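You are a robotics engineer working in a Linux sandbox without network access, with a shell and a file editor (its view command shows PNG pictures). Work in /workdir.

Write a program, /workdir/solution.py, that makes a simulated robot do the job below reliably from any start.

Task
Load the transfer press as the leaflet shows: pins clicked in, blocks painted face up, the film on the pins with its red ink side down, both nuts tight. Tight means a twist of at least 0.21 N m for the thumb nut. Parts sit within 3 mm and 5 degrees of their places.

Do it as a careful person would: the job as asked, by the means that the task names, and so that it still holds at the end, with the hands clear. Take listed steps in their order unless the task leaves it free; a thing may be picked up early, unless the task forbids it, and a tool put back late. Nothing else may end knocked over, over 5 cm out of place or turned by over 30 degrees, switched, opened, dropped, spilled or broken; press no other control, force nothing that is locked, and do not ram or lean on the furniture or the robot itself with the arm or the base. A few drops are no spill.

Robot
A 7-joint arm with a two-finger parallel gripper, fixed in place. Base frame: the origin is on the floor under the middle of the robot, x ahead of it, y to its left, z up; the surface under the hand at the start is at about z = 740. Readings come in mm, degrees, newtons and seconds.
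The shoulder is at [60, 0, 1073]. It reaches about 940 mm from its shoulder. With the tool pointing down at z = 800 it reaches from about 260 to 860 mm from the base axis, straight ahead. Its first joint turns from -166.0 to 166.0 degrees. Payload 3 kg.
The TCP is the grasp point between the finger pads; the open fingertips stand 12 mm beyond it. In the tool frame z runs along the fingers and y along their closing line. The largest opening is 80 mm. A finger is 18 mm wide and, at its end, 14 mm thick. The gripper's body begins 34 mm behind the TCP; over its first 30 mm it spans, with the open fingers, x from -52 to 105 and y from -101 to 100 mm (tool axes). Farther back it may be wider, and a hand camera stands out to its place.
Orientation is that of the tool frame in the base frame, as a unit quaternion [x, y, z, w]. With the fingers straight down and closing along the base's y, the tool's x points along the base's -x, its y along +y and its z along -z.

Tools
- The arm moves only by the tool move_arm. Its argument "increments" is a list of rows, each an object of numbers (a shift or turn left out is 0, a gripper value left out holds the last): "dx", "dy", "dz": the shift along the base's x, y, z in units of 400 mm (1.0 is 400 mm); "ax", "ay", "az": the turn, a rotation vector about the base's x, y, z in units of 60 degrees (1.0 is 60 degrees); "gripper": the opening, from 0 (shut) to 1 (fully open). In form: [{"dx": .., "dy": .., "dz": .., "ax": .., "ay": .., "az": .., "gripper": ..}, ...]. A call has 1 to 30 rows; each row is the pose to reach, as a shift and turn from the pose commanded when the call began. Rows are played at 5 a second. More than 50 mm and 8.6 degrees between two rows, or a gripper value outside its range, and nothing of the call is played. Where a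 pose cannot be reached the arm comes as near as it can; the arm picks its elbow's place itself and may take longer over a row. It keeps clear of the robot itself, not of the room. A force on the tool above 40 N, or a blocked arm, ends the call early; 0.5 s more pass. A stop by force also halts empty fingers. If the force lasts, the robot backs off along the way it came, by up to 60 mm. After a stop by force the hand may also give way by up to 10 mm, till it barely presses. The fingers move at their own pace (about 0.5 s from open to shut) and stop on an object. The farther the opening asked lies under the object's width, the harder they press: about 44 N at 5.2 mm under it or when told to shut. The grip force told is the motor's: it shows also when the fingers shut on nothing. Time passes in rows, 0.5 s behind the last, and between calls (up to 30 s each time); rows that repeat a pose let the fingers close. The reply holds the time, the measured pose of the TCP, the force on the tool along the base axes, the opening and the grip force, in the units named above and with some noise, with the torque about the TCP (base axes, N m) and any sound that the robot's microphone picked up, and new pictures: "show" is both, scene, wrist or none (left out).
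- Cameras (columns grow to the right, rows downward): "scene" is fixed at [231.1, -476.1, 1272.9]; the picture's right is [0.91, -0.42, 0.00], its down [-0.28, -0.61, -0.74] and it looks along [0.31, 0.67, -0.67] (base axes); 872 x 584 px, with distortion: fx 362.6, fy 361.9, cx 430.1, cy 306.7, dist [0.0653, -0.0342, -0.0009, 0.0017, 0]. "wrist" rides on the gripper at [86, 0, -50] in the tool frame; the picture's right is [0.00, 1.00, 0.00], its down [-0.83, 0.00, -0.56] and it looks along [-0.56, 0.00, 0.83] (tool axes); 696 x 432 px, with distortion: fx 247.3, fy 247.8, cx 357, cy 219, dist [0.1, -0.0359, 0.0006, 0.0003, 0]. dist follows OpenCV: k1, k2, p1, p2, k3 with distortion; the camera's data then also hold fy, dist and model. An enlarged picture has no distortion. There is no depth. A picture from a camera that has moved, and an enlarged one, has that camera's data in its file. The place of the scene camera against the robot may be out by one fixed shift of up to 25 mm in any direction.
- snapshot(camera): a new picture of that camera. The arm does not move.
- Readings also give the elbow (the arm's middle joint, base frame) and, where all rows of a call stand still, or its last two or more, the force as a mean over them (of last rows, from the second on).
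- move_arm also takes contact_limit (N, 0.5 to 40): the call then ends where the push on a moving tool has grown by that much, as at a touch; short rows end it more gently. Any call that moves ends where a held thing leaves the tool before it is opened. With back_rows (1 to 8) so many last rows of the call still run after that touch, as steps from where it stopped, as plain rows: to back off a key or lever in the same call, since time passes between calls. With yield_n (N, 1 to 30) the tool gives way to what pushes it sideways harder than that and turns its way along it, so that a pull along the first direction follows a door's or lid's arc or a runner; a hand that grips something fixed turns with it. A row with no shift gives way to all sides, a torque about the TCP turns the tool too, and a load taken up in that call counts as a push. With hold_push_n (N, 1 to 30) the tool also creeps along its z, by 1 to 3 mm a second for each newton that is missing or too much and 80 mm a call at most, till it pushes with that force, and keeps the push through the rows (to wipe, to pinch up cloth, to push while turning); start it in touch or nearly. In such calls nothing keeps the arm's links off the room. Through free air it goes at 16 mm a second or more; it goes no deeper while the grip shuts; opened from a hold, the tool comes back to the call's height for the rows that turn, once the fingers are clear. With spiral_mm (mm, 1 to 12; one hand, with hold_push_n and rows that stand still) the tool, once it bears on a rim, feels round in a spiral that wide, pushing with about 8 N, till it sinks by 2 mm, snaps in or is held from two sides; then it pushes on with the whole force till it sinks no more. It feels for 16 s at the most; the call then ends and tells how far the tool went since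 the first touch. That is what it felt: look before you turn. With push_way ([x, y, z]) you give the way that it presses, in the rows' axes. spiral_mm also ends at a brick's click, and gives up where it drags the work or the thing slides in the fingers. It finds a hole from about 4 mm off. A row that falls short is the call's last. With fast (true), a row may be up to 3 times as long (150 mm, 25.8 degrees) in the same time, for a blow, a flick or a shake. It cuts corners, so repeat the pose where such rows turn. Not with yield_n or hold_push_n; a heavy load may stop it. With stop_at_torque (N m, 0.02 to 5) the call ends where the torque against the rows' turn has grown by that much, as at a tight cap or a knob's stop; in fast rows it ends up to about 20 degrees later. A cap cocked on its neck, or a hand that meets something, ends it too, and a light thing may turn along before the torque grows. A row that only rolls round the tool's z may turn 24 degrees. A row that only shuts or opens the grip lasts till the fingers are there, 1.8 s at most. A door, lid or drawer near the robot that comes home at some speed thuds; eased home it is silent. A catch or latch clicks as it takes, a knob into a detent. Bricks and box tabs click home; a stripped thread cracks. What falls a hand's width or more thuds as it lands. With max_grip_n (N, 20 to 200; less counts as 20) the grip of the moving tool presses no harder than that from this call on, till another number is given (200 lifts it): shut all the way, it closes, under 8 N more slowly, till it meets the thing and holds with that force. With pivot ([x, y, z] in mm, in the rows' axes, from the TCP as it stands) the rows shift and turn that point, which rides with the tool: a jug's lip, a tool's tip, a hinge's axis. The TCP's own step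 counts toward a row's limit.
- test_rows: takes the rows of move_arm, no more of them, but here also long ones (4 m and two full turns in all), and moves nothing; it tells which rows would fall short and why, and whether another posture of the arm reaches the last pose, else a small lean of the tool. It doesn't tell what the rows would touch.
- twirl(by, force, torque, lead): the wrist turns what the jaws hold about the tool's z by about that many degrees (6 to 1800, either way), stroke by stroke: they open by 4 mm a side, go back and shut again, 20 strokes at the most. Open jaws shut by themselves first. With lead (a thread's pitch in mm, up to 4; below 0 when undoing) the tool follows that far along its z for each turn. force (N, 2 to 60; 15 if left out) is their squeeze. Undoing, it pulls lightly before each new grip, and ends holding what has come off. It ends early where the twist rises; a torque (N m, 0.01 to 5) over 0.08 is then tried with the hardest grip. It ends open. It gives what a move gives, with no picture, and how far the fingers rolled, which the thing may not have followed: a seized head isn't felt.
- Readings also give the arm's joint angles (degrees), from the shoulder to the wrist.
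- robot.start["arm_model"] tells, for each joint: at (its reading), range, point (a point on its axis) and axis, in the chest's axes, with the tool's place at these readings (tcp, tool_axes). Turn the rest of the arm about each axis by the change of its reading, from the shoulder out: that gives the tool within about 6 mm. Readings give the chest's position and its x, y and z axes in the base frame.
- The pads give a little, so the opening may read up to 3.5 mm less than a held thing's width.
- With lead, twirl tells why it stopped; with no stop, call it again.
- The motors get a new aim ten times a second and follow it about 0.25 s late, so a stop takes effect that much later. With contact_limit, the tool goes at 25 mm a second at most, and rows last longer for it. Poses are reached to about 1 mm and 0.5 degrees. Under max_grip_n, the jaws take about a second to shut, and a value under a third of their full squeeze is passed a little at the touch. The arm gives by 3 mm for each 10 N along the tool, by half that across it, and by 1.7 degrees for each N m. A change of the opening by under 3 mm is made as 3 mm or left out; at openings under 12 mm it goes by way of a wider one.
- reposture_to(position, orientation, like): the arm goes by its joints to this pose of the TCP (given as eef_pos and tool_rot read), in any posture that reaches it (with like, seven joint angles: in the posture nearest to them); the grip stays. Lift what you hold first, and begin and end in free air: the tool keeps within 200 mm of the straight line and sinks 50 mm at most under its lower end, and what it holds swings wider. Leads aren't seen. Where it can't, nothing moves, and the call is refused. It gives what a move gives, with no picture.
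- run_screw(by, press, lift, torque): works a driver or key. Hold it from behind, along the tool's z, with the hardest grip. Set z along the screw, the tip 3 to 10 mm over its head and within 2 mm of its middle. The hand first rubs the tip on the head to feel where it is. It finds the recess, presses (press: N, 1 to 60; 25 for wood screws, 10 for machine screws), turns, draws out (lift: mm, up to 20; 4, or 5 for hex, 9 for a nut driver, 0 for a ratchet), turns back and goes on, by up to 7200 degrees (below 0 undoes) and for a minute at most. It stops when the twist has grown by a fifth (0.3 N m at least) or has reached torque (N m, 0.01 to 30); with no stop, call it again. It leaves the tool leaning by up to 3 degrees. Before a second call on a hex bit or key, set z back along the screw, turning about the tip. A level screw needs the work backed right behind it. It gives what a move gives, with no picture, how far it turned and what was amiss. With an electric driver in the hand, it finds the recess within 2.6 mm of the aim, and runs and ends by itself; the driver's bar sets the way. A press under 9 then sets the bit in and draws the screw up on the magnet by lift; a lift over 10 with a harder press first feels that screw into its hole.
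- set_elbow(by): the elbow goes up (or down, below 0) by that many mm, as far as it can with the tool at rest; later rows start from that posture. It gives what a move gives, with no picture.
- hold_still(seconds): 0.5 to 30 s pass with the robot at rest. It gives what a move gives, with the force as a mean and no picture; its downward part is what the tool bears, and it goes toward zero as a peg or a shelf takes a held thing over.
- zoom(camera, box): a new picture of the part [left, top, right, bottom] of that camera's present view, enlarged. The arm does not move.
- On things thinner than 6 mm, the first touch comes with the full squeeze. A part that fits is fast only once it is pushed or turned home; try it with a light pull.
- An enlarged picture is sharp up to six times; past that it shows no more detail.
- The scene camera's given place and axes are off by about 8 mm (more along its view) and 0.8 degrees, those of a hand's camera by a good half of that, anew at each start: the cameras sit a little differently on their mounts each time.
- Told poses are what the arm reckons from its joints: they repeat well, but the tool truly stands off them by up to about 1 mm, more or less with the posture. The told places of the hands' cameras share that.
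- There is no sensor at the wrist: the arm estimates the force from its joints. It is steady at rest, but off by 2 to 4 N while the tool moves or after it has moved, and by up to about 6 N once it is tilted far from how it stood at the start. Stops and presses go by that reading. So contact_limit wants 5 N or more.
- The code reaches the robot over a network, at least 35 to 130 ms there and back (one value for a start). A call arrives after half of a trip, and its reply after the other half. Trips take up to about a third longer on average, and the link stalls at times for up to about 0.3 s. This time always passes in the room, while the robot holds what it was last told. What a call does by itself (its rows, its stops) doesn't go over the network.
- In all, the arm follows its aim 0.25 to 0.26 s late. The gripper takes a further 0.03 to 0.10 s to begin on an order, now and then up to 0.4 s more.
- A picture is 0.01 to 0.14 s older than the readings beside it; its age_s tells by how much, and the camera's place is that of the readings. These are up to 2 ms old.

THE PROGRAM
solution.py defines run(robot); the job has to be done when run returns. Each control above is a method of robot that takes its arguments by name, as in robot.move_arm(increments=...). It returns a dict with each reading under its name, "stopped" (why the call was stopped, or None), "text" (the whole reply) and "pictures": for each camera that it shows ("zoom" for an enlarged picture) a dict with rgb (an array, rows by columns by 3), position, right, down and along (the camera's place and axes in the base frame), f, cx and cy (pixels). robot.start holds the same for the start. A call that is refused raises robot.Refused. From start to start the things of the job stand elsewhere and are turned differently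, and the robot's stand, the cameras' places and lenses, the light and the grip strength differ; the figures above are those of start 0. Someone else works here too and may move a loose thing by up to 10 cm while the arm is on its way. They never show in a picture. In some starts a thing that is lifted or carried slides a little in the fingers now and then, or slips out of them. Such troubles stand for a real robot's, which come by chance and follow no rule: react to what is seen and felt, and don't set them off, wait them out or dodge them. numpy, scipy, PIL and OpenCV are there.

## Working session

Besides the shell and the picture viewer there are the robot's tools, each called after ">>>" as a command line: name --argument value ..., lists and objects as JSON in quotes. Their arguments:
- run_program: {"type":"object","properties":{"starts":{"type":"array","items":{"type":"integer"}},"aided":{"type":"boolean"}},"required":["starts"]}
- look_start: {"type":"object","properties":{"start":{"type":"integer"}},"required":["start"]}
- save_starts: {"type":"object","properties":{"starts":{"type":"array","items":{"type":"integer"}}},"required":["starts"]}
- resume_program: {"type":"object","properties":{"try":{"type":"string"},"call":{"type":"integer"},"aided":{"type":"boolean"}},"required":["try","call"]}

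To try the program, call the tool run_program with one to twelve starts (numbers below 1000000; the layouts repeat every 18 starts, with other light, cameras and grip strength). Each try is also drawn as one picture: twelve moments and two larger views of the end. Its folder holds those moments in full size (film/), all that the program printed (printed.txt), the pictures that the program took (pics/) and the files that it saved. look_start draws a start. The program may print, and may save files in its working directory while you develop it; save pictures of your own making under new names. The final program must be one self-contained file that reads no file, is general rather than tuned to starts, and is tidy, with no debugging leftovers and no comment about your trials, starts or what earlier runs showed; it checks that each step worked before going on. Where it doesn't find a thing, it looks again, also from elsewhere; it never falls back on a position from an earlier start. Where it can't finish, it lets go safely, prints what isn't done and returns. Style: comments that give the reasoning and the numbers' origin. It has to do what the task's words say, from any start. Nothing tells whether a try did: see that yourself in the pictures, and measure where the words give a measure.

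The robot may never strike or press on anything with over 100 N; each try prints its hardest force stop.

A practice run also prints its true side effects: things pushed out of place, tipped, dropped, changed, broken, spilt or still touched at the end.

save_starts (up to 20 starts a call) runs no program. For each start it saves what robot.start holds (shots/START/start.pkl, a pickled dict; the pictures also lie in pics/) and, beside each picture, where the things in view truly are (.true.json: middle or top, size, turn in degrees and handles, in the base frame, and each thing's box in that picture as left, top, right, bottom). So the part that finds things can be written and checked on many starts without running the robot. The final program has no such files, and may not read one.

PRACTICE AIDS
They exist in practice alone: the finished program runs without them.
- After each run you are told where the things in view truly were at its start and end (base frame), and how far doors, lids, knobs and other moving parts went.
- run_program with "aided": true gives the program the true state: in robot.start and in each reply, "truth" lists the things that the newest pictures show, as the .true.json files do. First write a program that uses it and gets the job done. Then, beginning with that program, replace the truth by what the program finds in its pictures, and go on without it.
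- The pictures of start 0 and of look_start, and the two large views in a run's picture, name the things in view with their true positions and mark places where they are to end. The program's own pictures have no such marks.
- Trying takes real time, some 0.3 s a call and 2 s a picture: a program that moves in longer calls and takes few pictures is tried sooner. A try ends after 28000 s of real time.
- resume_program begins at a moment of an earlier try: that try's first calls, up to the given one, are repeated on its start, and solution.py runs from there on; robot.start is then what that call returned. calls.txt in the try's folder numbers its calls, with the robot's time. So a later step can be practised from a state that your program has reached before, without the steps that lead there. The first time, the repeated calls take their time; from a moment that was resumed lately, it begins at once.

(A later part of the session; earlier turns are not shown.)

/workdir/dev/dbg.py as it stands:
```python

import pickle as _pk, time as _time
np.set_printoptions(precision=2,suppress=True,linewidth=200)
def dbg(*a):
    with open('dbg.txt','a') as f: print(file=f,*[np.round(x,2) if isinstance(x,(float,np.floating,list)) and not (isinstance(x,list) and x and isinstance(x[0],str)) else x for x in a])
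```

```bash
cd /workdir; ls; wc -l src/*.py dev/*.py; cat dev/build.sh; cat src/10_geometry.py
```

```text
dev
pics
runs
shots
solution.py
src
start0
  206 src/10_geometry.py
  218 src/20_vision.py
   84 src/30_models.py
  165 src/40_arm.py
   69 src/50_bench.py
   93 src/55_parts.py
  140 src/60_cell.py
   46 dev/base0.py
   12 dev/data.py
    5 dev/dbg.py
   73 dev/exp.py
   25 dev/geofit.py
   12 dev/layouts.py
   17 dev/load.py
   13 dev/main_collect.py
    4 dev/main_exp.py
   18 dev/main_parts.py
   12 dev/mont.py
 1212 total
#!/bin/bash
# build.sh [main.py]: development build with debug output
cd /workdir; cat src/*.py dev/dbg.py $@ > solution.py; python3 -m py_compile solution.py && rm -rf __pycache__
import itertools

import cv2
import numpy as np
from scipy.optimize import least_squares
from scipy.spatial.transform import Rotation

# ---------------------------------------------------------------------------------------------
# Poses are 4 x 4 matrices. Lengths are in mm and angles in degrees throughout.
# ---------------------------------------------------------------------------------------------

X, Y, Z = np.eye(3)


def pose(rot=np.eye(3), at=(0, 0, 0)):
    out = np.eye(4)
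    out[:3, :3], out[:3, 3] = rot, at
    return out


def shift(x=0.0, y=0.0, z=0.0):
    return pose(at=(x, y, z))


def turn(axis, angle):
    return pose(cv2.Rodrigues(np.radians(angle) * np.asarray(axis, float))[0])


def twist(v):
    """The pose of three shifts and a rotation vector."""
    return pose(cv2.Rodrigues(np.radians(np.asarray(v[3:], float)))[0], v[:3])


def untwist(t):
    return np.r_[t[:3, 3], Rotation.from_matrix(t[:3, :3]).as_rotvec(degrees=True)]


def inv(t):
    return pose(t[:3, :3].T, -t[:3, :3].T @ t[:3, 3])


def apply(t, points):
    return np.asarray(points, float) @ t[:3, :3].T + t[:3, 3]


def unit(v):
    v = np.asarray(v, float)
    return v / np.maximum(np.linalg.norm(v, axis=-1, keepdims=True), 1e-9)


def angle_between(a, b):
    return np.degrees(np.arccos(np.clip(unit(a) @ unit(b), -1, 1)))


def heading(v):
    return np.degrees(np.arctan2(v[1], v[0]))


def distance(a, b):
    return np.linalg.norm(a[:3, 3] - b[:3, 3])


def about(point, motion):
    """The turn `motion`, made about `point` instead of the origin."""
    return shift(*point) @ motion @ shift(*-np.asarray(point, float))


def swing(a, b):
    """The smallest turn that takes direction a to direction b."""
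    axis = np.cross(a, b)
    if np.linalg.norm(axis) < 1e-6:
        axis = np.cross(a, (0.6, 0.8, 0.01))
    return turn(unit(axis), angle_between(a, b))


def between(a, b, part):
    """The pose `part` of the way from a to b: a straight line and a turn about one axis."""
    spin = Rotation.from_matrix(b[:3, :3] @ a[:3, :3].T).as_rotvec(degrees=True)
    return pose(twist(np.r_[0, 0, 0, spin * part])[:3, :3] @ a[:3, :3],
                a[:3, 3] + part * (b[:3, 3] - a[:3, 3]))


def steps_between(a, b, mm, degrees):
    gap = untwist(inv(a) @ b)
    return max(1, int(np.ceil(max(np.linalg.norm(gap[:3]) / mm, np.linalg.norm(gap[3:]) / degrees))))


class Solids:
    """Boxes and cylinders (round about their own z), each a pose and three half sizes."""

    def __init__(self, items=()):
        items = list(items)
        self.poses = np.array([i[0] for i in items], float).reshape(-1, 4, 4)
        self.halves = np.array([i[1] for i in items], float).reshape(-1, 3)
        self.round = np.array([i[2] for i in items], bool)

    def __iter__(self):
        return zip(self.poses, self.halves, self.round)

    def __add__(self, other):
        return Solids([*self, *other])

    def moved(self, t):
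        return Solids(zip(t @ self.poses, self.halves, self.round))

    def extent(self, axes):
        """How far each solid reaches from its middle along the given axes (solid, axis, 3)."""
        local = np.abs(axes @ self.poses[:, :3, :3]) * self.halves[:, None]
        across = np.where(self.round[:, None], np.hypot(local[..., 0], local[..., 1]),
                          local[..., 0] + local[..., 1])
        return across + local[..., 2]

    def gaps(self, other):
        """Clearance from each of these solids to the nearest of `other`, by separating axes.

        It is never more than the true distance, and below zero where two solids overlap."""
        mine, theirs = len(self.round), len(other.round)
        a = np.broadcast_to(self.poses[:, None, :3, :3].swapaxes(2, 3), (mine, theirs, 3, 3))
        b = np.broadcast_to(other.poses[None, :, :3, :3].swapaxes(2, 3), (mine, theirs, 3, 3))
        offset = other.poses[None, :, :3, 3] - self.poses[:, None, :3, 3]
        crossed = np.cross(a[:, :, :, None], b[:, :, None]).reshape(mine, theirs, 9, 3)
        radial = [offset - (offset * m[:, :, 2]).sum(-1, keepdims=True) * m[:, :, 2] for m in (a, b)]
        axes = unit(np.concatenate([a, b, crossed, np.stack(radial, 2)], 2))
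        gap = np.abs((axes * offset[:, :, None]).sum(-1))
        gap -= self.extent(axes.reshape(mine, -1, 3)).reshape(gap.shape)
        gap -= other.extent(axes.swapaxes(0, 1).reshape(theirs, -1, 3)).reshape(theirs, mine, -1).swapaxes(0, 1)
        gap[np.linalg.norm(axes, axis=-1) < 0.5] = -1e3
        return gap.max(2).min(1)

    def hide(self, points, eye, shrink=0.15):
        """Which points are hidden from the eye. Solids shrink a little to spare their own edges."""
        hidden = np.zeros(len(points), bool)
        for t, half, is_round in self:
            start = apply(inv(t), points)
            ray = apply(inv(t), eye) - start
            ray[np.abs(ray) < 1e-9] = 1e-9
            half = half - shrink
            first, second = (-half - start) / ray, (half - start) / ray
            enter = np.maximum(np.minimum(first, second).max(1), 0)
            leave = np.minimum(np.maximum(first, second).min(1), 1)
            if is_round:
                speed = (ray[:, :2] ** 2).sum(1)
                nearest = -(start[:, :2] * ray[:, :2]).sum(1) / speed
                inside = nearest ** 2 - ((start[:, :2] ** 2).sum(1) - half[0] ** 2) / speed
                chord = np.sqrt(np.maximum(inside, 0))
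                enter, leave = np.maximum(enter, nearest - chord), np.minimum(leave, nearest + chord)
            hidden |= leave > enter
        return hidden


def box(x, y, z):
    """A box from its three ranges."""
    ranges = np.sort(np.array([x, y, z], float), axis=1)
    return shift(*ranges.mean(1)), (ranges[:, 1] - ranges[:, 0]) / 2, False


def rod(radius, z, x=0.0, y=0.0):
    return shift(x, y, np.mean(z)), np.array([radius, radius, abs(z[1] - z[0]) / 2]), True


def line(a, b, spacing):
    """Samples along an edge, as rows of a point and the edge's direction there."""
    a, b = np.array(a, float), np.array(b, float)
    count = max(2, int(np.linalg.norm(b - a) / spacing))
    parts = (np.arange(count)[:, None] + 0.5) / count
    return np.c_[a + parts * (b - a), np.tile(unit(b - a), (count, 1))]


def rectangle(x, y, z, spacing):
    corners = [(x[0], y[0], z), (x[1], y[0], z), (x[1], y[1], z), (x[0], y[1], z)]
    return np.vstack([line(corners[i - 1], corners[i], spacing) for i in range(4)])


def cage(x, y, z, spacing):
    """The twelve edges of a box."""
    posts = [line((i, j, z[0]), (i, j, z[1]), spacing) for i in x for j in y]
    return np.vstack([rectangle(x, y, z[0], spacing), rectangle(x, y, z[1], spacing), *posts])


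def ring(radius, z, count, x=0.0, y=0.0):
    a = np.linspace(0, 2 * np.pi, count, endpoint=False)
    c, s = np.cos(a), np.sin(a)
    return np.c_[x + radius * c, y + radius * s, z + 0 * a, -s, c, 0 * a]


class Shape:
    """A rigid thing: its solids, its sharp edges, and the rods whose flanks show as outlines."""

    def __init__(self, solids, edges=(), flanks=(), spacing=1.0):
        self.solids = Solids(solids)
        self.edges = np.vstack(edges) if len(edges) else np.zeros((0, 6))
        self.flanks, self.spacing = flanks, spacing

    def outline(self, at, eye, blockers=Solids()):
        """The edge samples that the eye sees of this thing at pose `at`, in the thing's frame."""
        local_eye = apply(inv(at), eye)
        rows = [self.edges]
        for t, half, _ in self.flanks:
            towards = local_eye - t[:3, 3]
            spread = np.degrees(np.arccos(min(1.0, half[0] / max(np.hypot(*towards[:2]), 1e-6))))
            for side in (-1, 1):
                foot = t[:3, 3] + half[0] * turn(Z, heading(towards) + side * spread)[:3, 0]
                rows.append(line(foot - half[2] * Z, foot + half[2] * Z, self.spacing))
        rows = np.vstack(rows)
        rows = rows[~self.solids.hide(rows[:, :3], local_eye)]
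        return rows[~blockers.hide(apply(at, rows[:, :3]), eye)]
```

```bash
cd /workdir; cat src/0*.py src/20_vision.py src/30_models.py
```

```text
# ---------------------------------------------------------------------------------------------
# Seeing. Things are found by matching the edges of their models, which no light changes;
# colour only says where to look and which thing it is.
# ---------------------------------------------------------------------------------------------

def sample(image, uv):
    flat = np.asarray(uv, np.float32).reshape(-1, uv.shape[-2] if uv.ndim > 2 else 1, 2)
    out = cv2.remap(image, flat, None, cv2.INTER_LINEAR, borderMode=cv2.BORDER_REPLICATE)
    return out.reshape(uv.shape[:-1] + image.shape[2:])


class View:
    """A picture with its camera. `correction` takes the told camera pose to the true one."""

    def __init__(self, picture, correction=np.eye(4), blockers=Solids()):
        axes = np.c_[picture["right"], picture["down"], picture["along"]]
        self.told = pose(Rotation.from_matrix(axes).as_matrix(), picture["position"])
        self.camera = self.told @ correction
        self.focal = np.array([picture["f"], picture.get("fy", picture["f"])])
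        self.centre = np.array([picture["cx"], picture["cy"]]) - 0.5
        self.dist = np.asarray(picture.get("dist", np.zeros(5)), float)
        self.image = cv2.GaussianBlur(np.asarray(picture["rgb"], np.float32), (0, 0), 0.8)
        self.size = np.array(self.image.shape[1::-1])
        self.blockers = blockers

    @property
    def eye(self):
        return self.camera[:3, 3]

    def pixels(self, local):
        """Pixels of points in the camera's frame; far outside the picture if they are behind it."""
        x, y = np.moveaxis(local[..., :2] / np.maximum(local[..., 2:], 1e-3), -1, 0)
        k1, k2, p1, p2, _ = self.dist
        # The lens polynomial folds back beyond the picture's corners, so it is held there.
        r2 = np.minimum(x * x + y * y, 2.6)
        gain = 1 + k1 * r2 + k2 * r2 * r2
        bent = np.stack([x * gain + 2 * p1 * x * y + p2 * (r2 + 2 * x * x),
                         y * gain + 2 * p2 * x * y + p1 * (r2 + 2 * y * y)], -1)
        return np.clip(bent * self.focal + self.centre, -1e4, 1e4)

    def project(self, points):
        return self.pixels(apply(inv(self.camera), points))

    def inside(self, uv, margin=2):
        return ((uv >= margin) & (uv <= self.size - 1 - margin)).all(-1)

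    def sees(self, points):
        return self.inside(self.project(points)) & ~self.blockers.hide(points, self.eye)

    def colours(self, points):
        points = np.asarray(points, float)
        return sample(self.image, self.project(points[self.sees(points)])[:, None])[:, 0]

    def scale(self, point):
        """Pixels per mm at a point."""
        return self.focal[0] / max(apply(inv(self.camera), point)[2], 1.0)

    def plan(self, frame, half, mm):
        """The picture laid onto the x-y plane of `frame`, +-half wide, and where it is valid."""
        xs, ys = (np.arange(-int(h / mm), int(h / mm) + 1) * mm for h in half)
        grid = np.stack([*np.meshgrid(xs, ys), np.zeros((len(ys), len(xs)))], -1)
        uv = self.project(apply(frame, grid))
        coarser = self.scale(frame[:3, 3]) * mm
        image = cv2.GaussianBlur(self.image, (0, 0), min(coarser, 8) / 2.5) if coarser > 1.5 else self.image
        return sample(image, uv), self.inside(uv)


# A step in colour of a twentieth of the brightness per pixel counts as half an edge.
HALF_EDGE = 0.05
DIRECTIONS = 12


def edge_maps(image, valid):
    """For each direction, how clearly an edge with that normal passes by each pixel (0 to 1)."""
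    dx, dy = (cv2.Sobel(image, cv2.CV_32F, *order, scale=1 / 8) for order in ((1, 0), (0, 1)))
    xx, xy, yy = (dx * dx).mean(2), (dx * dy).mean(2), (dy * dy).mean(2)
    level = cv2.GaussianBlur(image.mean(2), (0, 0), 2) + 25
    valid = cv2.erode(valid.astype(np.uint8), np.ones((3, 3), np.uint8))
    maps = []
    for a in np.arange(DIRECTIONS) * np.pi / DIRECTIONS:
        across = np.cos(a) ** 2 * xx + np.sin(2 * a) * xy + np.sin(a) ** 2 * yy
        along = np.maximum(xx + yy - across, 0)
        step = np.maximum(np.sqrt(np.maximum(across, 0)) - 1.5 * np.sqrt(along), 0) / level
        maps.append(cv2.GaussianBlur((valid * step / (step + HALF_EDGE)).astype(np.float32), (0, 0), 0.7))
    return maps


def search(view, shape, guesses, reach, mm, keep=3, blockers=Solids()):
    """Slide each guessed pose over +-reach, level, and return those that match edges best."""
    middle = np.mean([g[:3, 3] for g in guesses], 0)
    outlines = []
    for guess in guesses:
        rows = shape.outline(guess, view.eye, blockers)
        rows = rows[::max(1, len(rows) // 120)]
        outlines.append([apply(guess, rows[:, :3]), apply(guess, rows[:, :3] + 0.2 * rows[:, 3:])])
    middle[2] = np.median(np.concatenate([o[0][:, 2] for o in outlines]))

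    def flat(points):
        rays = points - view.eye
        return ((view.eye + rays * ((middle[2] - view.eye[2]) / rays[:, 2:]))[:, :2] - middle[:2]) / mm

    outlines = [[flat(p) for p in o] for o in outlines]
    span = int(reach / mm)
    half = span + int(min(max(np.abs(o[0]).max(initial=0) for o in outlines), 400)) + 2
    maps = edge_maps(*view.plan(shift(*middle), (half * mm + 1e-6,) * 2, mm))
    found = []
    for guess, (points, ahead) in zip(guesses, outlines):
        normals = np.arctan2(*(ahead - points).T[::-1]) + np.pi / 2
        bins = np.round(normals / np.pi * DIRECTIONS).astype(int) % DIRECTIONS
        total = np.zeros((2 * span + 1,) * 2, np.float32)
        for (u, v), k in zip(np.round(points).astype(int) + half - span, bins):
            if 0 <= min(u, v) and max(u, v) <= 2 * (half - span):
                total += maps[k][v:v + 2 * span + 1, u:u + 2 * span + 1]
        _, best, _, (u, v) = cv2.minMaxLoc(total)
        found.append((best / max(len(points), 1), shift((u - span) * mm, (v - span) * mm) @ guess))
    return [f[1] for f in sorted(found, key=lambda f: -f[0])[:keep]]


def seek_edges(view, points, tangents, reach):
    """Look across each model edge, +-reach pixels, for the picture's edge.

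    Returns the pixel found, the edge's normal there, and how clear the edge is (0 to 1)."""
    uv = view.project(points)
    along = unit(view.project(points + 0.2 * tangents) - uv)
    normal = along[:, ::-1] * (1, -1)
    offsets = np.arange(-np.ceil(reach) - 2, np.ceil(reach) + 2.1, 0.5)
    strips = [sample(view.image, (uv + side * along)[:, None] + offsets[:, None] * normal[:, None])
              for side in (-2, 0, 2)]
    profile = sum(strips) / 3
    level = cv2.blur(profile.mean(2), (9, 1))[:, 2:-2] + 25
    step = np.sqrt(((profile[:, 4:] - profile[:, :-4]) ** 2).mean(2)) / 2
    sideways = np.sqrt(((strips[2] - strips[0])[:, 2:-2] ** 2).mean(2)) / 4
    offsets = offsets[2:-2]
    clear = np.maximum(step - sideways, 0) / level
    clear = clear / (clear + HALF_EDGE / 2)
    peak = (step[:, 1:-1] >= step[:, :-2]) & (step[:, 1:-1] > step[:, 2:])
    merit = clear[:, 1:-1] * peak * np.exp(-(offsets[1:-1] / reach) ** 2)
    rows, k = np.arange(len(uv)), merit.argmax(1) + 1
    before, top, after = step[rows, k - 1], step[rows, k], step[rows, k + 1]
    offset = offsets[k] + 0.25 * np.clip((after - before) / np.maximum(2 * top - before - after, 1e-6), -1, 1)
    return uv + offset[:, None] * normal, normal, clear[rows, k] * (merit.max(1) > 0)


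def visible_edges(view, shape, at, blockers):
    rows = shape.outline(at, view.eye, blockers + view.blockers)
    return rows[view.inside(view.project(apply(at, rows[:, :3])), 4)]


def adjust(views, shape, model, freedom, reach, blockers=Solids(), rounds=7):
    """Find the parameters that lay a shape's edges onto those in the pictures.

    model(x) gives the thing's pose and each view's camera pose. `freedom` is how far each
    parameter may be expected to stray from zero; `reach` is the first search width in mm.
    Returns the parameters and their standard errors."""
    freedom = np.asarray(freedom, float)
    free = np.flatnonzero(freedom)
    x, error = np.zeros(len(freedom)), freedom.copy()
    for k in range(rounds):
        at, cameras = model(x)
        matches = []
        for i, (view, camera) in enumerate(zip(views, cameras)):
            view.camera = camera
            rows = visible_edges(view, shape, at, blockers)
            if len(rows):
                width = np.clip(reach * view.scale(at[:3, 3]) * 0.6 ** k, 1.5, 40)
                found = seek_edges(view, apply(at, rows[:, :3]), rows[:, 3:] @ at[:3, :3].T, width)
                matches.append((i, rows[:, :3], *found, np.full(len(rows), width)))
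        if not matches:
            break

        def misses(values):
            at, cameras = model(values)
            return np.concatenate([((views[i].pixels(apply(inv(cameras[i]) @ at, points)) - uv) * normal).sum(1)
                                   for i, points, uv, normal, _, _ in matches])

        clear, width = (np.concatenate([m[j] for m in matches]) for j in (4, 5))
        miss = misses(x)
        slopes = np.stack([(misses(x + 0.01 * np.eye(len(x))[j]) - miss) / 0.01 for j in free], 1)
        move = np.zeros(len(free))
        for tighten in (0.7, 0.5, 0.35):
            # Neighbouring samples share their errors, so each is trusted to two pixels only.
            weight = clear ** 2 / (1 + ((miss + slopes @ move) / (tighten * width)) ** 2) ** 2 / 4
            normal_matrix = slopes.T @ (slopes * weight[:, None]) + np.diag(freedom[free] ** -2)
            move = -np.linalg.solve(normal_matrix, slopes.T @ (weight * miss) + x[free] / freedom[free] ** 2)
        x[free] += move
        error[free] = np.sqrt(np.diag(np.linalg.inv(normal_matrix)))
    for view, camera in zip(views, model(x)[1]):
        view.camera = camera
    return x, error


def support(views, shape, at, blockers=Solids()):
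    """The share of a thing's visible edges that the pictures bear out, within 1.5 pixels."""
    marks = []
    for view in views:
        rows = visible_edges(view, shape, at, blockers)
        if len(rows):
            points = apply(at, rows[:, :3])
            uv, _, clear = seek_edges(view, points, rows[:, 3:] @ at[:3, :3].T, 2.0)
            miss = np.linalg.norm(uv - view.project(points), axis=1)
            marks.append(np.clip(2 * clear - 0.3, 0, 1) * np.exp(-(miss / 1.5) ** 4))
    marks = np.concatenate(marks) if marks else np.zeros(0)
    # A handful of samples proves nothing, hence the extra count below the line.
    return marks.sum() / (len(marks) + 5)


def fit(views, shape, guess, freedom, reach=2.0, blockers=Solids(), axes=None):
    """Refine a pose; returns it with its support. `freedom` is given in `axes` (default: level)."""
    frame = pose(np.eye(3) if axes is None else axes[:3, :3], guess[:3, 3])
    cameras = [view.camera for view in views]

    def model(x):
        return frame @ twist(x) @ inv(frame) @ guess, cameras

    at = model(adjust(views, shape, model, freedom, reach, blockers)[0])[0]
    return at, support(views, shape, at, blockers)


# ---------------------------------------------------------------------------------------------
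# The things of the job, as measured in enlarged pictures. The press frame has its origin on the
# bench under the middle of the press, x along it to the right, y towards the leaflet, z up.
# ---------------------------------------------------------------------------------------------

BENCH_Z = 740.0
BED = 40.0                                   # top of the press
POCKET_X = {"white": -66.0, "yellow": 0.0, "blue": 66.0}     # the order in the leaflet's step 3
POCKET_Y = -11.0
PIN_HOLES = [(-50.0, 44.0), (50.0, 44.0)]
STUDS = [(-119.0, -11.0), (119.0, -11.0)]
STUD_TOP = 98.5


def make_press():
    solids = [box((-135, 135), (-59, 59), (0, BED))]
    edges = [rectangle((-135, 135), (-59, 59), BED, 5)]
    for x in POCKET_X.values():
        outer_x, outer_y = (x - 26.2, x + 26.2), (POCKET_Y - 38.7, POCKET_Y + 38.7)
        # The rim's outer top edge, and the foot of the chamfer inside it.
        edges += [rectangle(outer_x, outer_y, 46.2, 4),
                  rectangle((x - 23.3, x + 23.3), (POCKET_Y - 35.9, POCKET_Y + 35.9), 44.3, 4)]
        for s in (-1, 1):
            solids += [box((x + s * 24.5, x + s * 26.2), outer_y, (BED, 46.2)),
                       box(outer_x, (POCKET_Y + s * 37, POCKET_Y + s * 38.7), (BED, 46.2))]
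    edges += [ring(4.3, BED, 20, *hole) for hole in PIN_HOLES]
    edges += [ring(2.95, STUD_TOP, 16, *stud) for stud in STUDS]
    solids += [rod(3.95, (BED, STUD_TOP - 1.5), *stud) for stud in STUDS]
    return Shape(solids, edges, [rod(3.9, (46, STUD_TOP - 3), *stud) for stud in STUDS], 2.5)


PRESS = make_press()

# The leaflet leans back at 58 degrees right behind the press; the wall is behind that.
ROOM = Solids([(shift(0, 72, 4) @ turn(X, 58) @ shift(0, 155, -20), (212, 157, 20), False),
               box((-210, 210), (72, 266), (0, 5)),
               box((-400, 1500), (-215, 265), (-40, 0)),
               box((-1500, 1500), (265, 400), (-700, 1500))])

# A pin's z runs from the thick peg to the thin one; its origin is the middle of the body.
PIN = Shape([rod(7, (-9, 9)), rod(4, (-18.7, -9)), rod(3, (9, 17.7)), rod(2.75, (-20, -9)), rod(1.8, (9, 19))],
            [ring(7, -9, 32), ring(7, 9, 32), ring(2.75, -20, 14), ring(1.8, 19, 10)],
            [rod(7, (-9, 9)), rod(4, (-18, -9)), rod(3, (9, 17))], 0.8)
# The others have their origin in the middle of their height. The nut's boss is towards -z.
COLLAR = Shape([rod(12, (-5, 5))], [ring(r, z, n) for z in (-4.8, 4.8) for r, n in ((11.9, 48), (4.5, 24))],
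               [rod(12, (-4, 4))])
NUT = Shape([rod(15.6, (-3.2, 8)), rod(9, (-8, -3.2))],
            [ring(15.6, 8, 56), ring(15.6, -3.2, 56), ring(9, -8, 28), ring(4.25, 8, 24), ring(4.25, -8, 24)],
            [rod(16, (-2, 6))])
BLOCK = Shape([box((-22.4, 22.4), (-34.9, 34.9), (-9, 9))], [cage((-22.4, 22.4), (-34.9, 34.9), (-8.5, 9), 2.5)])
PLATEN = Shape([box((-134, 134), (-41, 41), (-21, -3.5)), box((-34.5, 34.5), (-10, 10), (-3.5, 21))],
               [rectangle((-134, 134), (-40.8, 40.8), -3.5, 5), cage((-34.5, 34.5), (-10, 10), (-3.5, 19), 3),
                ring(4.7, -3.5, 24, -119), ring(4.7, -3.5, 24, 119)])
BOARD = Shape([box((-80, 80), (-60, 60), (-8, 8))], [rectangle((-80, 80), (-60, 60), 8, 4)])
HOLDER = Shape([box((-106, 106), (-35, 35), (-16, -6)), box((-106, 106), (-7, 7), (-6, 16))],
               [rectangle((-106, 106), (-35, 35), -6, 4), rectangle((-106, 106), (-7, 7), 16, 4)])
# The film lies in its x-y plane with the holes towards +y and the red side towards -z.
FILM = Shape([box((-100.3, 100.3), (-73, 73), (-1, 1))],
             [cage((-100.3, 100.3), (-73, 73), (-1, 1), 6), rectangle((-98, 98), (-70.6, -35), -1, 3)])


# ---------------------------------------------------------------------------------------------
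# The hand, in the tool frame (outlined from the fixed camera), and its camera.
# ---------------------------------------------------------------------------------------------

MOUNT = pose(np.array([[0, -0.8267, -0.5626], [1, 0, 0], [0, -0.5626, 0.8267]]), (86.2, 0, -50.7))
MOUNT[:3, :3] = Rotation.from_matrix(MOUNT[:3, :3]).as_matrix()
DOWN = pose(np.diag([-1.0, 1, -1]))          # fingers down, the camera on the side of -x
TIP = 12.8                                   # how far the fingertips stand beyond the TCP
PALM = Solids([box((-22, 22), (-103, 103), (-60, -35)), box((-30, 30), (-104, 104), (-132, -60)),
               box((-52, -30), (-18, 18), (-87, -47)),
               (MOUNT @ shift(0, 0, -13), (15, 13, 13), False), box((30, 85), (-6, 6), (-103, -68)),
               rod(46, (-215, -112)), box((-42, 42), (-92, 0), (-160, -118))])


def fingers(opening):
    """Each finger is a pad 14 mm thick and a shank that stands out to 26 mm."""
    inner = opening / 2
    return Solids(part for s in (-1, 1) for part in (
        box((-9, 9), (s * inner, s * (inner + 14)), (-10, TIP)),
        box((-10, 10), (s * (inner + 4), s * (inner + 20)), (-20, -10)),
        box((-11, 11), (s * (inner + 8), s * (inner + 27)), (-37, -20))))cat: 'src/0*.py': No such file or directory
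```

```bash
cd /workdir; cat src/40_arm.py src/50_bench.py src/55_parts.py
```

```text
# ---------------------------------------------------------------------------------------------
# The arm.
# ---------------------------------------------------------------------------------------------

class Trouble(Exception):
    """A step did not go as it should; it may be tried again."""


class Kinematics:
    """The arm's joints, for telling beforehand what it reaches and where its wrist will be."""

    # The robot's own column and the plate that it stands on (base frame).
    BODY = Solids([rod(95, (BENCH_Z, 1130), 60), box((-190, 180), (-130, 225), (690, BENCH_Z))])

    def __init__(self, start):
        model = start["arm_model"]
        chest = np.array(start["chest position"])
        self.at, self.range = np.array(model["at"]), np.array(model["range"])
        self.points, self.axes = np.array(model["point"]) + chest, unit(model["axis"])
        self.tool = pose(np.array(model["tool_axes"]).T, model["tcp"] + chest)

    def forward(self, joints):
        """The tool's pose, and a point on each joint's axis with that axis."""
        t, points, axes = np.eye(4), np.empty((7, 3)), np.empty((7, 3))
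        for i, change in enumerate(np.radians(joints - self.at)):
            points[i], axes[i] = t[:3, :3] @ self.points[i] + t[:3, 3], t[:3, :3] @ self.axes[i]
            rot = cv2.Rodrigues(change * self.axes[i])[0]
            t = t @ pose(rot, self.points[i] - rot @ self.points[i])
        return t @ self.tool, points, axes

    def solve(self, target, joints):
        """Damped least squares from the given joints, 6 degrees inside the limits; or None."""
        low, high = self.range[:, 0] + 6, self.range[:, 1] - 6
        joints = np.clip(joints, low, high)
        for k in range(40):
            tool, points, axes = self.forward(joints)
            # 300 mm weigh as much as one radian.
            miss = np.r_[(target[:3, 3] - tool[:3, 3]) / 300,
                         Rotation.from_matrix(target[:3, :3] @ tool[:3, :3].T).as_rotvec()]
            if np.abs(miss).max() < 2e-3 and k > 2:
                return joints
            slopes = np.vstack([np.cross(axes, tool[:3, 3] - points).T / 300, axes.T])
            miss *= min(1, 0.5 / np.linalg.norm(miss))
            # The spare freedom keeps the elbow up and the joints off their limits.
            wish = np.clip(low + 20 - joints, 0, None) - np.clip(joints - high + 20, 0, None)
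            wish[2] -= 0.5 * joints[2]
            wish = np.radians(wish) * 0.3 * (k < 20)
            for _ in range(2):
                move = wish + slopes.T @ np.linalg.solve(slopes @ slopes.T + 1e-3 * np.eye(6), miss - slopes @ wish)
                stuck = ((joints <= low) & (move < 0)) | ((joints >= high) & (move > 0))
                if not stuck.any():
                    break
                slopes, wish = slopes * ~stuck, wish * ~stuck
            joints = np.clip(joints + np.degrees(move), low, high)
        return None

    def may_reach(self, target):
        """A quick test: the last joint's housing, 210 mm behind the TCP, is within 800 mm."""
        return np.linalg.norm(target[:3, 3] - 210 * target[:3, 2] - self.points[0]) < 800

    def natural(self, target):
        """Joints for a pose in the plain elbow-up posture, with the wrist rolled to suit; or None."""
        if not self.may_reach(target):
            return None
        wrist = target[:3, 3] - 210 * target[:3, 2]
        swivel = heading(wrist - self.points[0])
        roll = swivel - heading((swing(target[:3, 2], -Z) @ target)[:3, 0]) + 180
        middle = self.range[6].mean()
        roll = (roll - middle + 180) % 360 - 180 + middle
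        return self.solve(target, np.array([swivel, 15, 0, 110, 0, 55, roll]))

    def links(self, joints):
        """The wrist's housing and the forearm."""
        _, points, axes = self.forward(joints)
        forearm = unit(points[3] - points[4])
        return Solids([(shift(*points[4]) @ swing(Z, axes[5]), (55, 55, 85), True),
                       (shift(*points[4] + 190 * forearm) @ swing(Z, forearm), (75, 75, 150), True)])

    def ease(self, joints):
        """Degrees from the nearest joint limit."""
        return min((joints - self.range[:, 0]).min(), (self.range[:, 1] - joints).min())


class Arm:
    """Moves and pictures. Rows are laid out from the measured pose, so errors never add up."""

    def __init__(self, robot):
        self.robot = robot
        self.kinematics = Kinematics(robot.start)
        self.correction = np.eye(4)
        self.note(robot.start)

    def note(self, reply):
        self.tool = pose(Rotation.from_quat(reply["tool_rot"]).as_matrix(), reply["eef_pos"])
        self.joints = np.array(reply["joint angles"])
        self.width, self.force = reply["width"], np.array(reply["force"])
        return reply

    def rows(self, poses, opening=None):
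        rows = []
        for t in poses:
            spin = Rotation.from_matrix(t[:3, :3] @ self.tool[:3, :3].T).as_rotvec(degrees=True)
            values = np.r_[(t[:3, 3] - self.tool[:3, 3]) / 400, spin / 60]
            rows.append(dict(zip(("dx", "dy", "dz", "ax", "ay", "az"), values.tolist())))
            if opening is not None:
                rows[-1]["gripper"] = float(np.clip(opening / 80, 0, 1))
        return rows

    def follow(self, waypoints, mm=40, degrees=7.5, opening=None, **options):
        """Go through the waypoints in rows of at most that size. Returns the last reply."""
        poses, last = [], self.tool
        for waypoint in waypoints:
            count = steps_between(last, waypoint, mm, degrees)
            poses += [between(last, waypoint, (i + 1) / count) for i in range(count)]
            last = waypoint
        while poses:
            # A call holds 30 rows, and its turn has to stay under half a circle.
            count = min(30, int(170 / degrees))
            poses[:1] = [between(self.tool, poses[0], k / n) for n in [steps_between(self.tool, poses[0], 48, 8.3)]
                         for k in range(1, n + 1)]
            part, poses = poses[:count], poses[count:]
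            reply = self.note(self.robot.move_arm(increments=self.rows(part, opening), **options))
            if reply["stopped"]:
                break
        return reply

    def go(self, waypoints, **options):
        """A move through free air: any stop, or falling short, is trouble."""
        reply = self.follow(waypoints, **options)
        miss = untwist(inv(self.tool) @ waypoints[-1])
        if reply["stopped"] or np.linalg.norm(miss[:3]) > 8 or np.linalg.norm(miss[3:]) > 3:
            raise Trouble(f"a move ended early ({reply['stopped'] or 'out of reach'})")

    def settle(self, target):
        """Come to a pose more exactly than the 1 mm and 0.5 degrees of a single move."""
        for _ in range(4):
            miss = untwist(inv(self.tool) @ target)
            if np.linalg.norm(miss[:3]) < 0.3 and np.linalg.norm(miss[3:]) < 0.15:
                break
            self.go([target, target], mm=15, degrees=4)

    def grip(self, opening, **options):
        return self.note(self.robot.move_arm(increments=self.rows([self.tool] * 2, opening), **options))

    def view(self, picture):
        tool = View(picture).told @ inv(MOUNT)
        view = View(picture, self.correction, (fingers(self.width + 1) + fingers(self.width - 1)).moved(tool))
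        view.tool = tool
        return view

    def snapshot(self):
        return self.view(self.robot.snapshot(camera="wrist")["pictures"]["wrist"])

    def zoom(self, points):
        """An enlarged picture that takes in the given points, as far as the camera sees them."""
        lens = View(self.robot.start["pictures"]["wrist"])
        lens.camera = self.tool @ MOUNT @ self.correction
        uv = np.clip(lens.project(points), 0, lens.size)
        # Pictures are sharp up to six times.
        half = np.maximum((uv.max(0) - uv.min(0)) / 2, lens.size / 12)
        middle = np.clip((uv.max(0) + uv.min(0)) / 2, half, lens.size - half)
        reply = self.robot.zoom(camera="wrist", box=[int(v) for v in (*middle - half, *middle + half)])
        return self.view(reply["pictures"]["zoom"])


# ---------------------------------------------------------------------------------------------
# Finding the press, which gives the frame for everything else.
# ---------------------------------------------------------------------------------------------

def patch(at, x, y=None, z=0.0):
    """Points round the rim of a rectangle +-x, +-y in the frame `at`."""
    y = x if y is None else y
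    return apply(at, [(i * x, j * y, z) for i in (-1, 0, 1) for j in (-1, 0, 1)])


def blobs(mask, least):
    """The middles (column, row) of a mask's patches of at least so many pixels, largest first."""
    _, _, stats, middles = cv2.connectedComponentsWithStats(mask.astype(np.uint8))
    order = 1 + np.argsort(-stats[1:, cv2.CC_STAT_AREA])
    return [middles[i] for i in order if stats[i, cv2.CC_STAT_AREA] >= least]


def spot_press(view):
    """The press's rough pose from one wide picture, with its support; the best green patch wins."""
    frame, mm = shift(400, 0, BENCH_Z + BED), 4
    image, valid = view.plan(frame, (700, 1000), mm)
    red, green, blue = np.moveaxis(image + 8, 2, 0)
    # The press is the only green thing on the bench, but the leaflet has pictures of it.
    share = cv2.blur((valid & (green > 1.02 * red) & (green > 1.02 * blue)).astype(np.float32), (25, 25))
    best = (np.eye(4), 0.0)
    for _ in range(6):
        _, most, _, (u, v) = cv2.minMaxLoc(share)
        if most < 0.3:
            break
        cv2.circle(share, (u, v), 22, 0, -1)
        place = frame @ shift(u * mm - 700, v * mm - 1000, -BED)
        # Its front faces the robot, give or take a quarter turn.
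        facing = heading(place[:3, 3]) - 90
        guesses = [place @ turn(Z, facing + a) for a in range(-90, 90, 3)]
        for guess in search(view, PRESS, guesses, 100, 2.0, keep=2):
            best = max(best, fit([view], PRESS, guess, (5, 5, 5, 0, 0, 2), 3), key=lambda f: f[1])
    return best


def calibrate(views, press, correction):
    """Fit the press's pose and the camera's seat on the hand to several pictures at once."""
    def model(x):
        return press @ twist(x[:6]), [view.told @ correction @ twist(x[6:]) for view in views]

    # The camera's told place is off by some 5 mm and 0.5 degrees.
    x, _ = adjust(views, PRESS, model, (5, 5, 5, 0.1, 0.1, 1, 5, 5, 5, 0.5, 0.5, 0.5), 1.0)
    return press @ twist(x[:6]), correction @ twist(x[6:])


def sight_press(view, press, reach):
    """The press's pose as this one picture has it, with its support."""
    guesses = search(view, PRESS, [press @ turn(Z, a) @ shift(z=z) for a in (-1, -0.5, 0, 0.5, 1)
                                   for z in (-6, -3, 0, 3, 6)], reach, 0.7)
    return max((fit([view], PRESS, g, (5, 5, 5, 0.5, 0.5, 1), 1.5) for g in guesses), key=lambda f: f[1])


def seat_from_sightings(views, sightings, press):
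    """A first seat of the camera: the one that brings the single sightings together."""
    corners = patch(np.eye(4), 100, 40, BED)

    def misses(x):
        return np.concatenate([(apply(view.told @ twist(x[6:]) @ inv(view.camera) @ seen, corners)
                                - apply(press @ twist(x[:6]), corners)).ravel() for view, seen in zip(views, sightings)]
                              + [x / (10, 10, 10, 0.1, 0.1, 5, 5, 5, 5, 0.5, 0.5, 0.5)])

    x = least_squares(misses, np.zeros(12), loss="soft_l1").x
    return press @ twist(x[:6]), twist(x[6:])


# ---------------------------------------------------------------------------------------------
# Finding the loose parts.
# ---------------------------------------------------------------------------------------------

def lowest(solids):
    return (solids.poses[:, 2, 3] - solids.extent(np.tile(Z, (len(solids.round), 1, 1)))[:, 0]).min()


def lay(shape, at, floor):
    """The pose raised or lowered until the thing just touches the height `floor`."""
    return shift(z=floor - lowest(shape.solids.moved(at))) @ at


def tilt(at):
    return angle_between(at[:3, 2], Z)


def rests(shape, *ways):
    """Poses of a thing on a floor at z = 0; each way is a tilt and the headings to try."""
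    return [lay(shape, turn(Z, yaw) @ turn(Y, tip), 0) for tip, yaws in ways for yaw in yaws]


# Discs lie flat, stand on their rim, or lean on a neighbour.
RESTS = {PIN: rests(PIN, (90, range(0, 360, 10))),
         COLLAR: rests(COLLAR, (0, [0]), (90, range(0, 180, 12)), (35, range(0, 360, 24))),
         NUT: rests(NUT, (0, [0]), (180, [0]), (90, range(0, 360, 12)), (35, range(0, 360, 20))),
         BLOCK: rests(BLOCK, (0, range(0, 180, 4))),
         PLATEN: rests(PLATEN, (0, range(0, 180, 2))),
         BOARD: rests(BOARD, (0, range(0, 180, 2))),
         HOLDER: rests(HOLDER, (0, range(0, 180, 2)))}


def lumps(view, at, half, radii, blockers):
    """Places in a patch that have an edge on all sides at a distance within `radii`, best first."""
    image, valid = view.plan(at, np.add(half, radii[1]), 1.0)
    level = cv2.GaussianBlur(image.mean(2), (0, 0), 2) + 25
    dx, dy = (cv2.Sobel(image, cv2.CV_32F, *order, scale=1 / 8) for order in ((1, 0), (0, 1)))
    valid = cv2.erode(valid.astype(np.uint8), np.ones((3, 3), np.uint8))
    rays = []
    for a in np.arange(16) * np.pi / 8:
        way = np.array([np.cos(a), np.sin(a)])
        step = np.sqrt(((way[0] * dx + way[1] * dy) ** 2).mean(2)) / level * valid
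        ray = np.zeros((2 * radii[1] + 1,) * 2, np.uint8)
        cv2.line(ray, *(np.round(radii[1] + r * way).astype(int).tolist() for r in radii), 1)
        rays.append(cv2.dilate((step / (step + HALF_EDGE)).astype(np.float32), ray, borderValue=0))
    score = cv2.blur(np.sort(rays, axis=0)[:8].mean(0), (5, 5))[radii[1]:-radii[1], radii[1]:-radii[1]]
    found = []
    while score.max() > 0.3 and len(found) < 14:
        _, best, _, (u, v) = cv2.minMaxLoc(score)
        cv2.circle(score, (u, v), radii[1], 0, -1)
        place = apply(at, (u - half[0], v - half[1], 0))
        if not blockers.hide(place[None], view.eye)[0]:
            found.append(place)
    return found


def come_to_rest(views, shape, at, floor, blockers, reach=1.5):
    """Fit a thing that touches a floor. Within 12 degrees of lying square, it does lie square."""
    square = 90 * round(tilt(at) / 90)
    if abs(tilt(at) - square) > 12:
        at, _ = fit(views, shape, lay(shape, at, floor), (3, 3, 0.5, 10, 10, 10), reach, blockers)
        square = 90 * round(tilt(at) / 90)
    if abs(tilt(at) - square) > 12:
        return fit(views, shape, lay(shape, at, floor), (3, 3, 0.7, 5, 5, 5), reach / 2, blockers)
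    axis = (turn(Z, heading(at[:3, 2])) @ turn(Y, square))[:3, 2]
    at = lay(shape, pose((swing(at[:3, 2], axis) @ at)[:3, :3], at[:3, 3]), floor)
    return fit(views, shape, at, (3, 3, 0.3, 0, 0, 5), reach, blockers)


def find_resting(view, shape, point, floors, reach, blockers=Solids()):
    """The best pose, with its support, of a thing that the view shows within `reach` of a point."""
    size = np.ptp(shape.edges[:, :2])
    found = [(None, 0.0)]
    for floor in floors:
        # On a higher floor the thing stands nearer to the eye along the same line of sight.
        under = point + (view.eye - point) * (floor + RESTS[shape][0][2, 3] - point[2]) / (view.eye[2] - point[2])
        guesses = [shift(*under[:2], floor) @ rest for rest in RESTS[shape]]
        mm = np.clip(size / 70, 0.5, 2)
        for guess in search(view, shape, guesses, reach, mm, 3, blockers):
            found.append(come_to_rest([view], shape, guess, floor, blockers, 2.5 * mm))
    return max(found, key=lambda f: f[1])


def floors_along(eye, point, solids):
    """The heights that a small thing seen in this direction may lie on: the first met, and the bench."""
    steps = point - 8 * Z + np.linspace(0.4, -0.05, 200)[:, None] * (eye - point)
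    first = steps[np.argmax(solids.hide(steps, eye - 8 * Z))]
    tops = solids.poses[:, 2, 3] + solids.halves[:, 2]
    met = Solids([rod(1, (first[2] - 1, first[2] + 1), *first[:2])])
    return {round(top, 1) for top, solid in zip(tops, solids)
            if top < BENCH_Z + 85 and (top < BENCH_Z + 2 or Solids([solid]).gaps(met)[0] < 3)}
```

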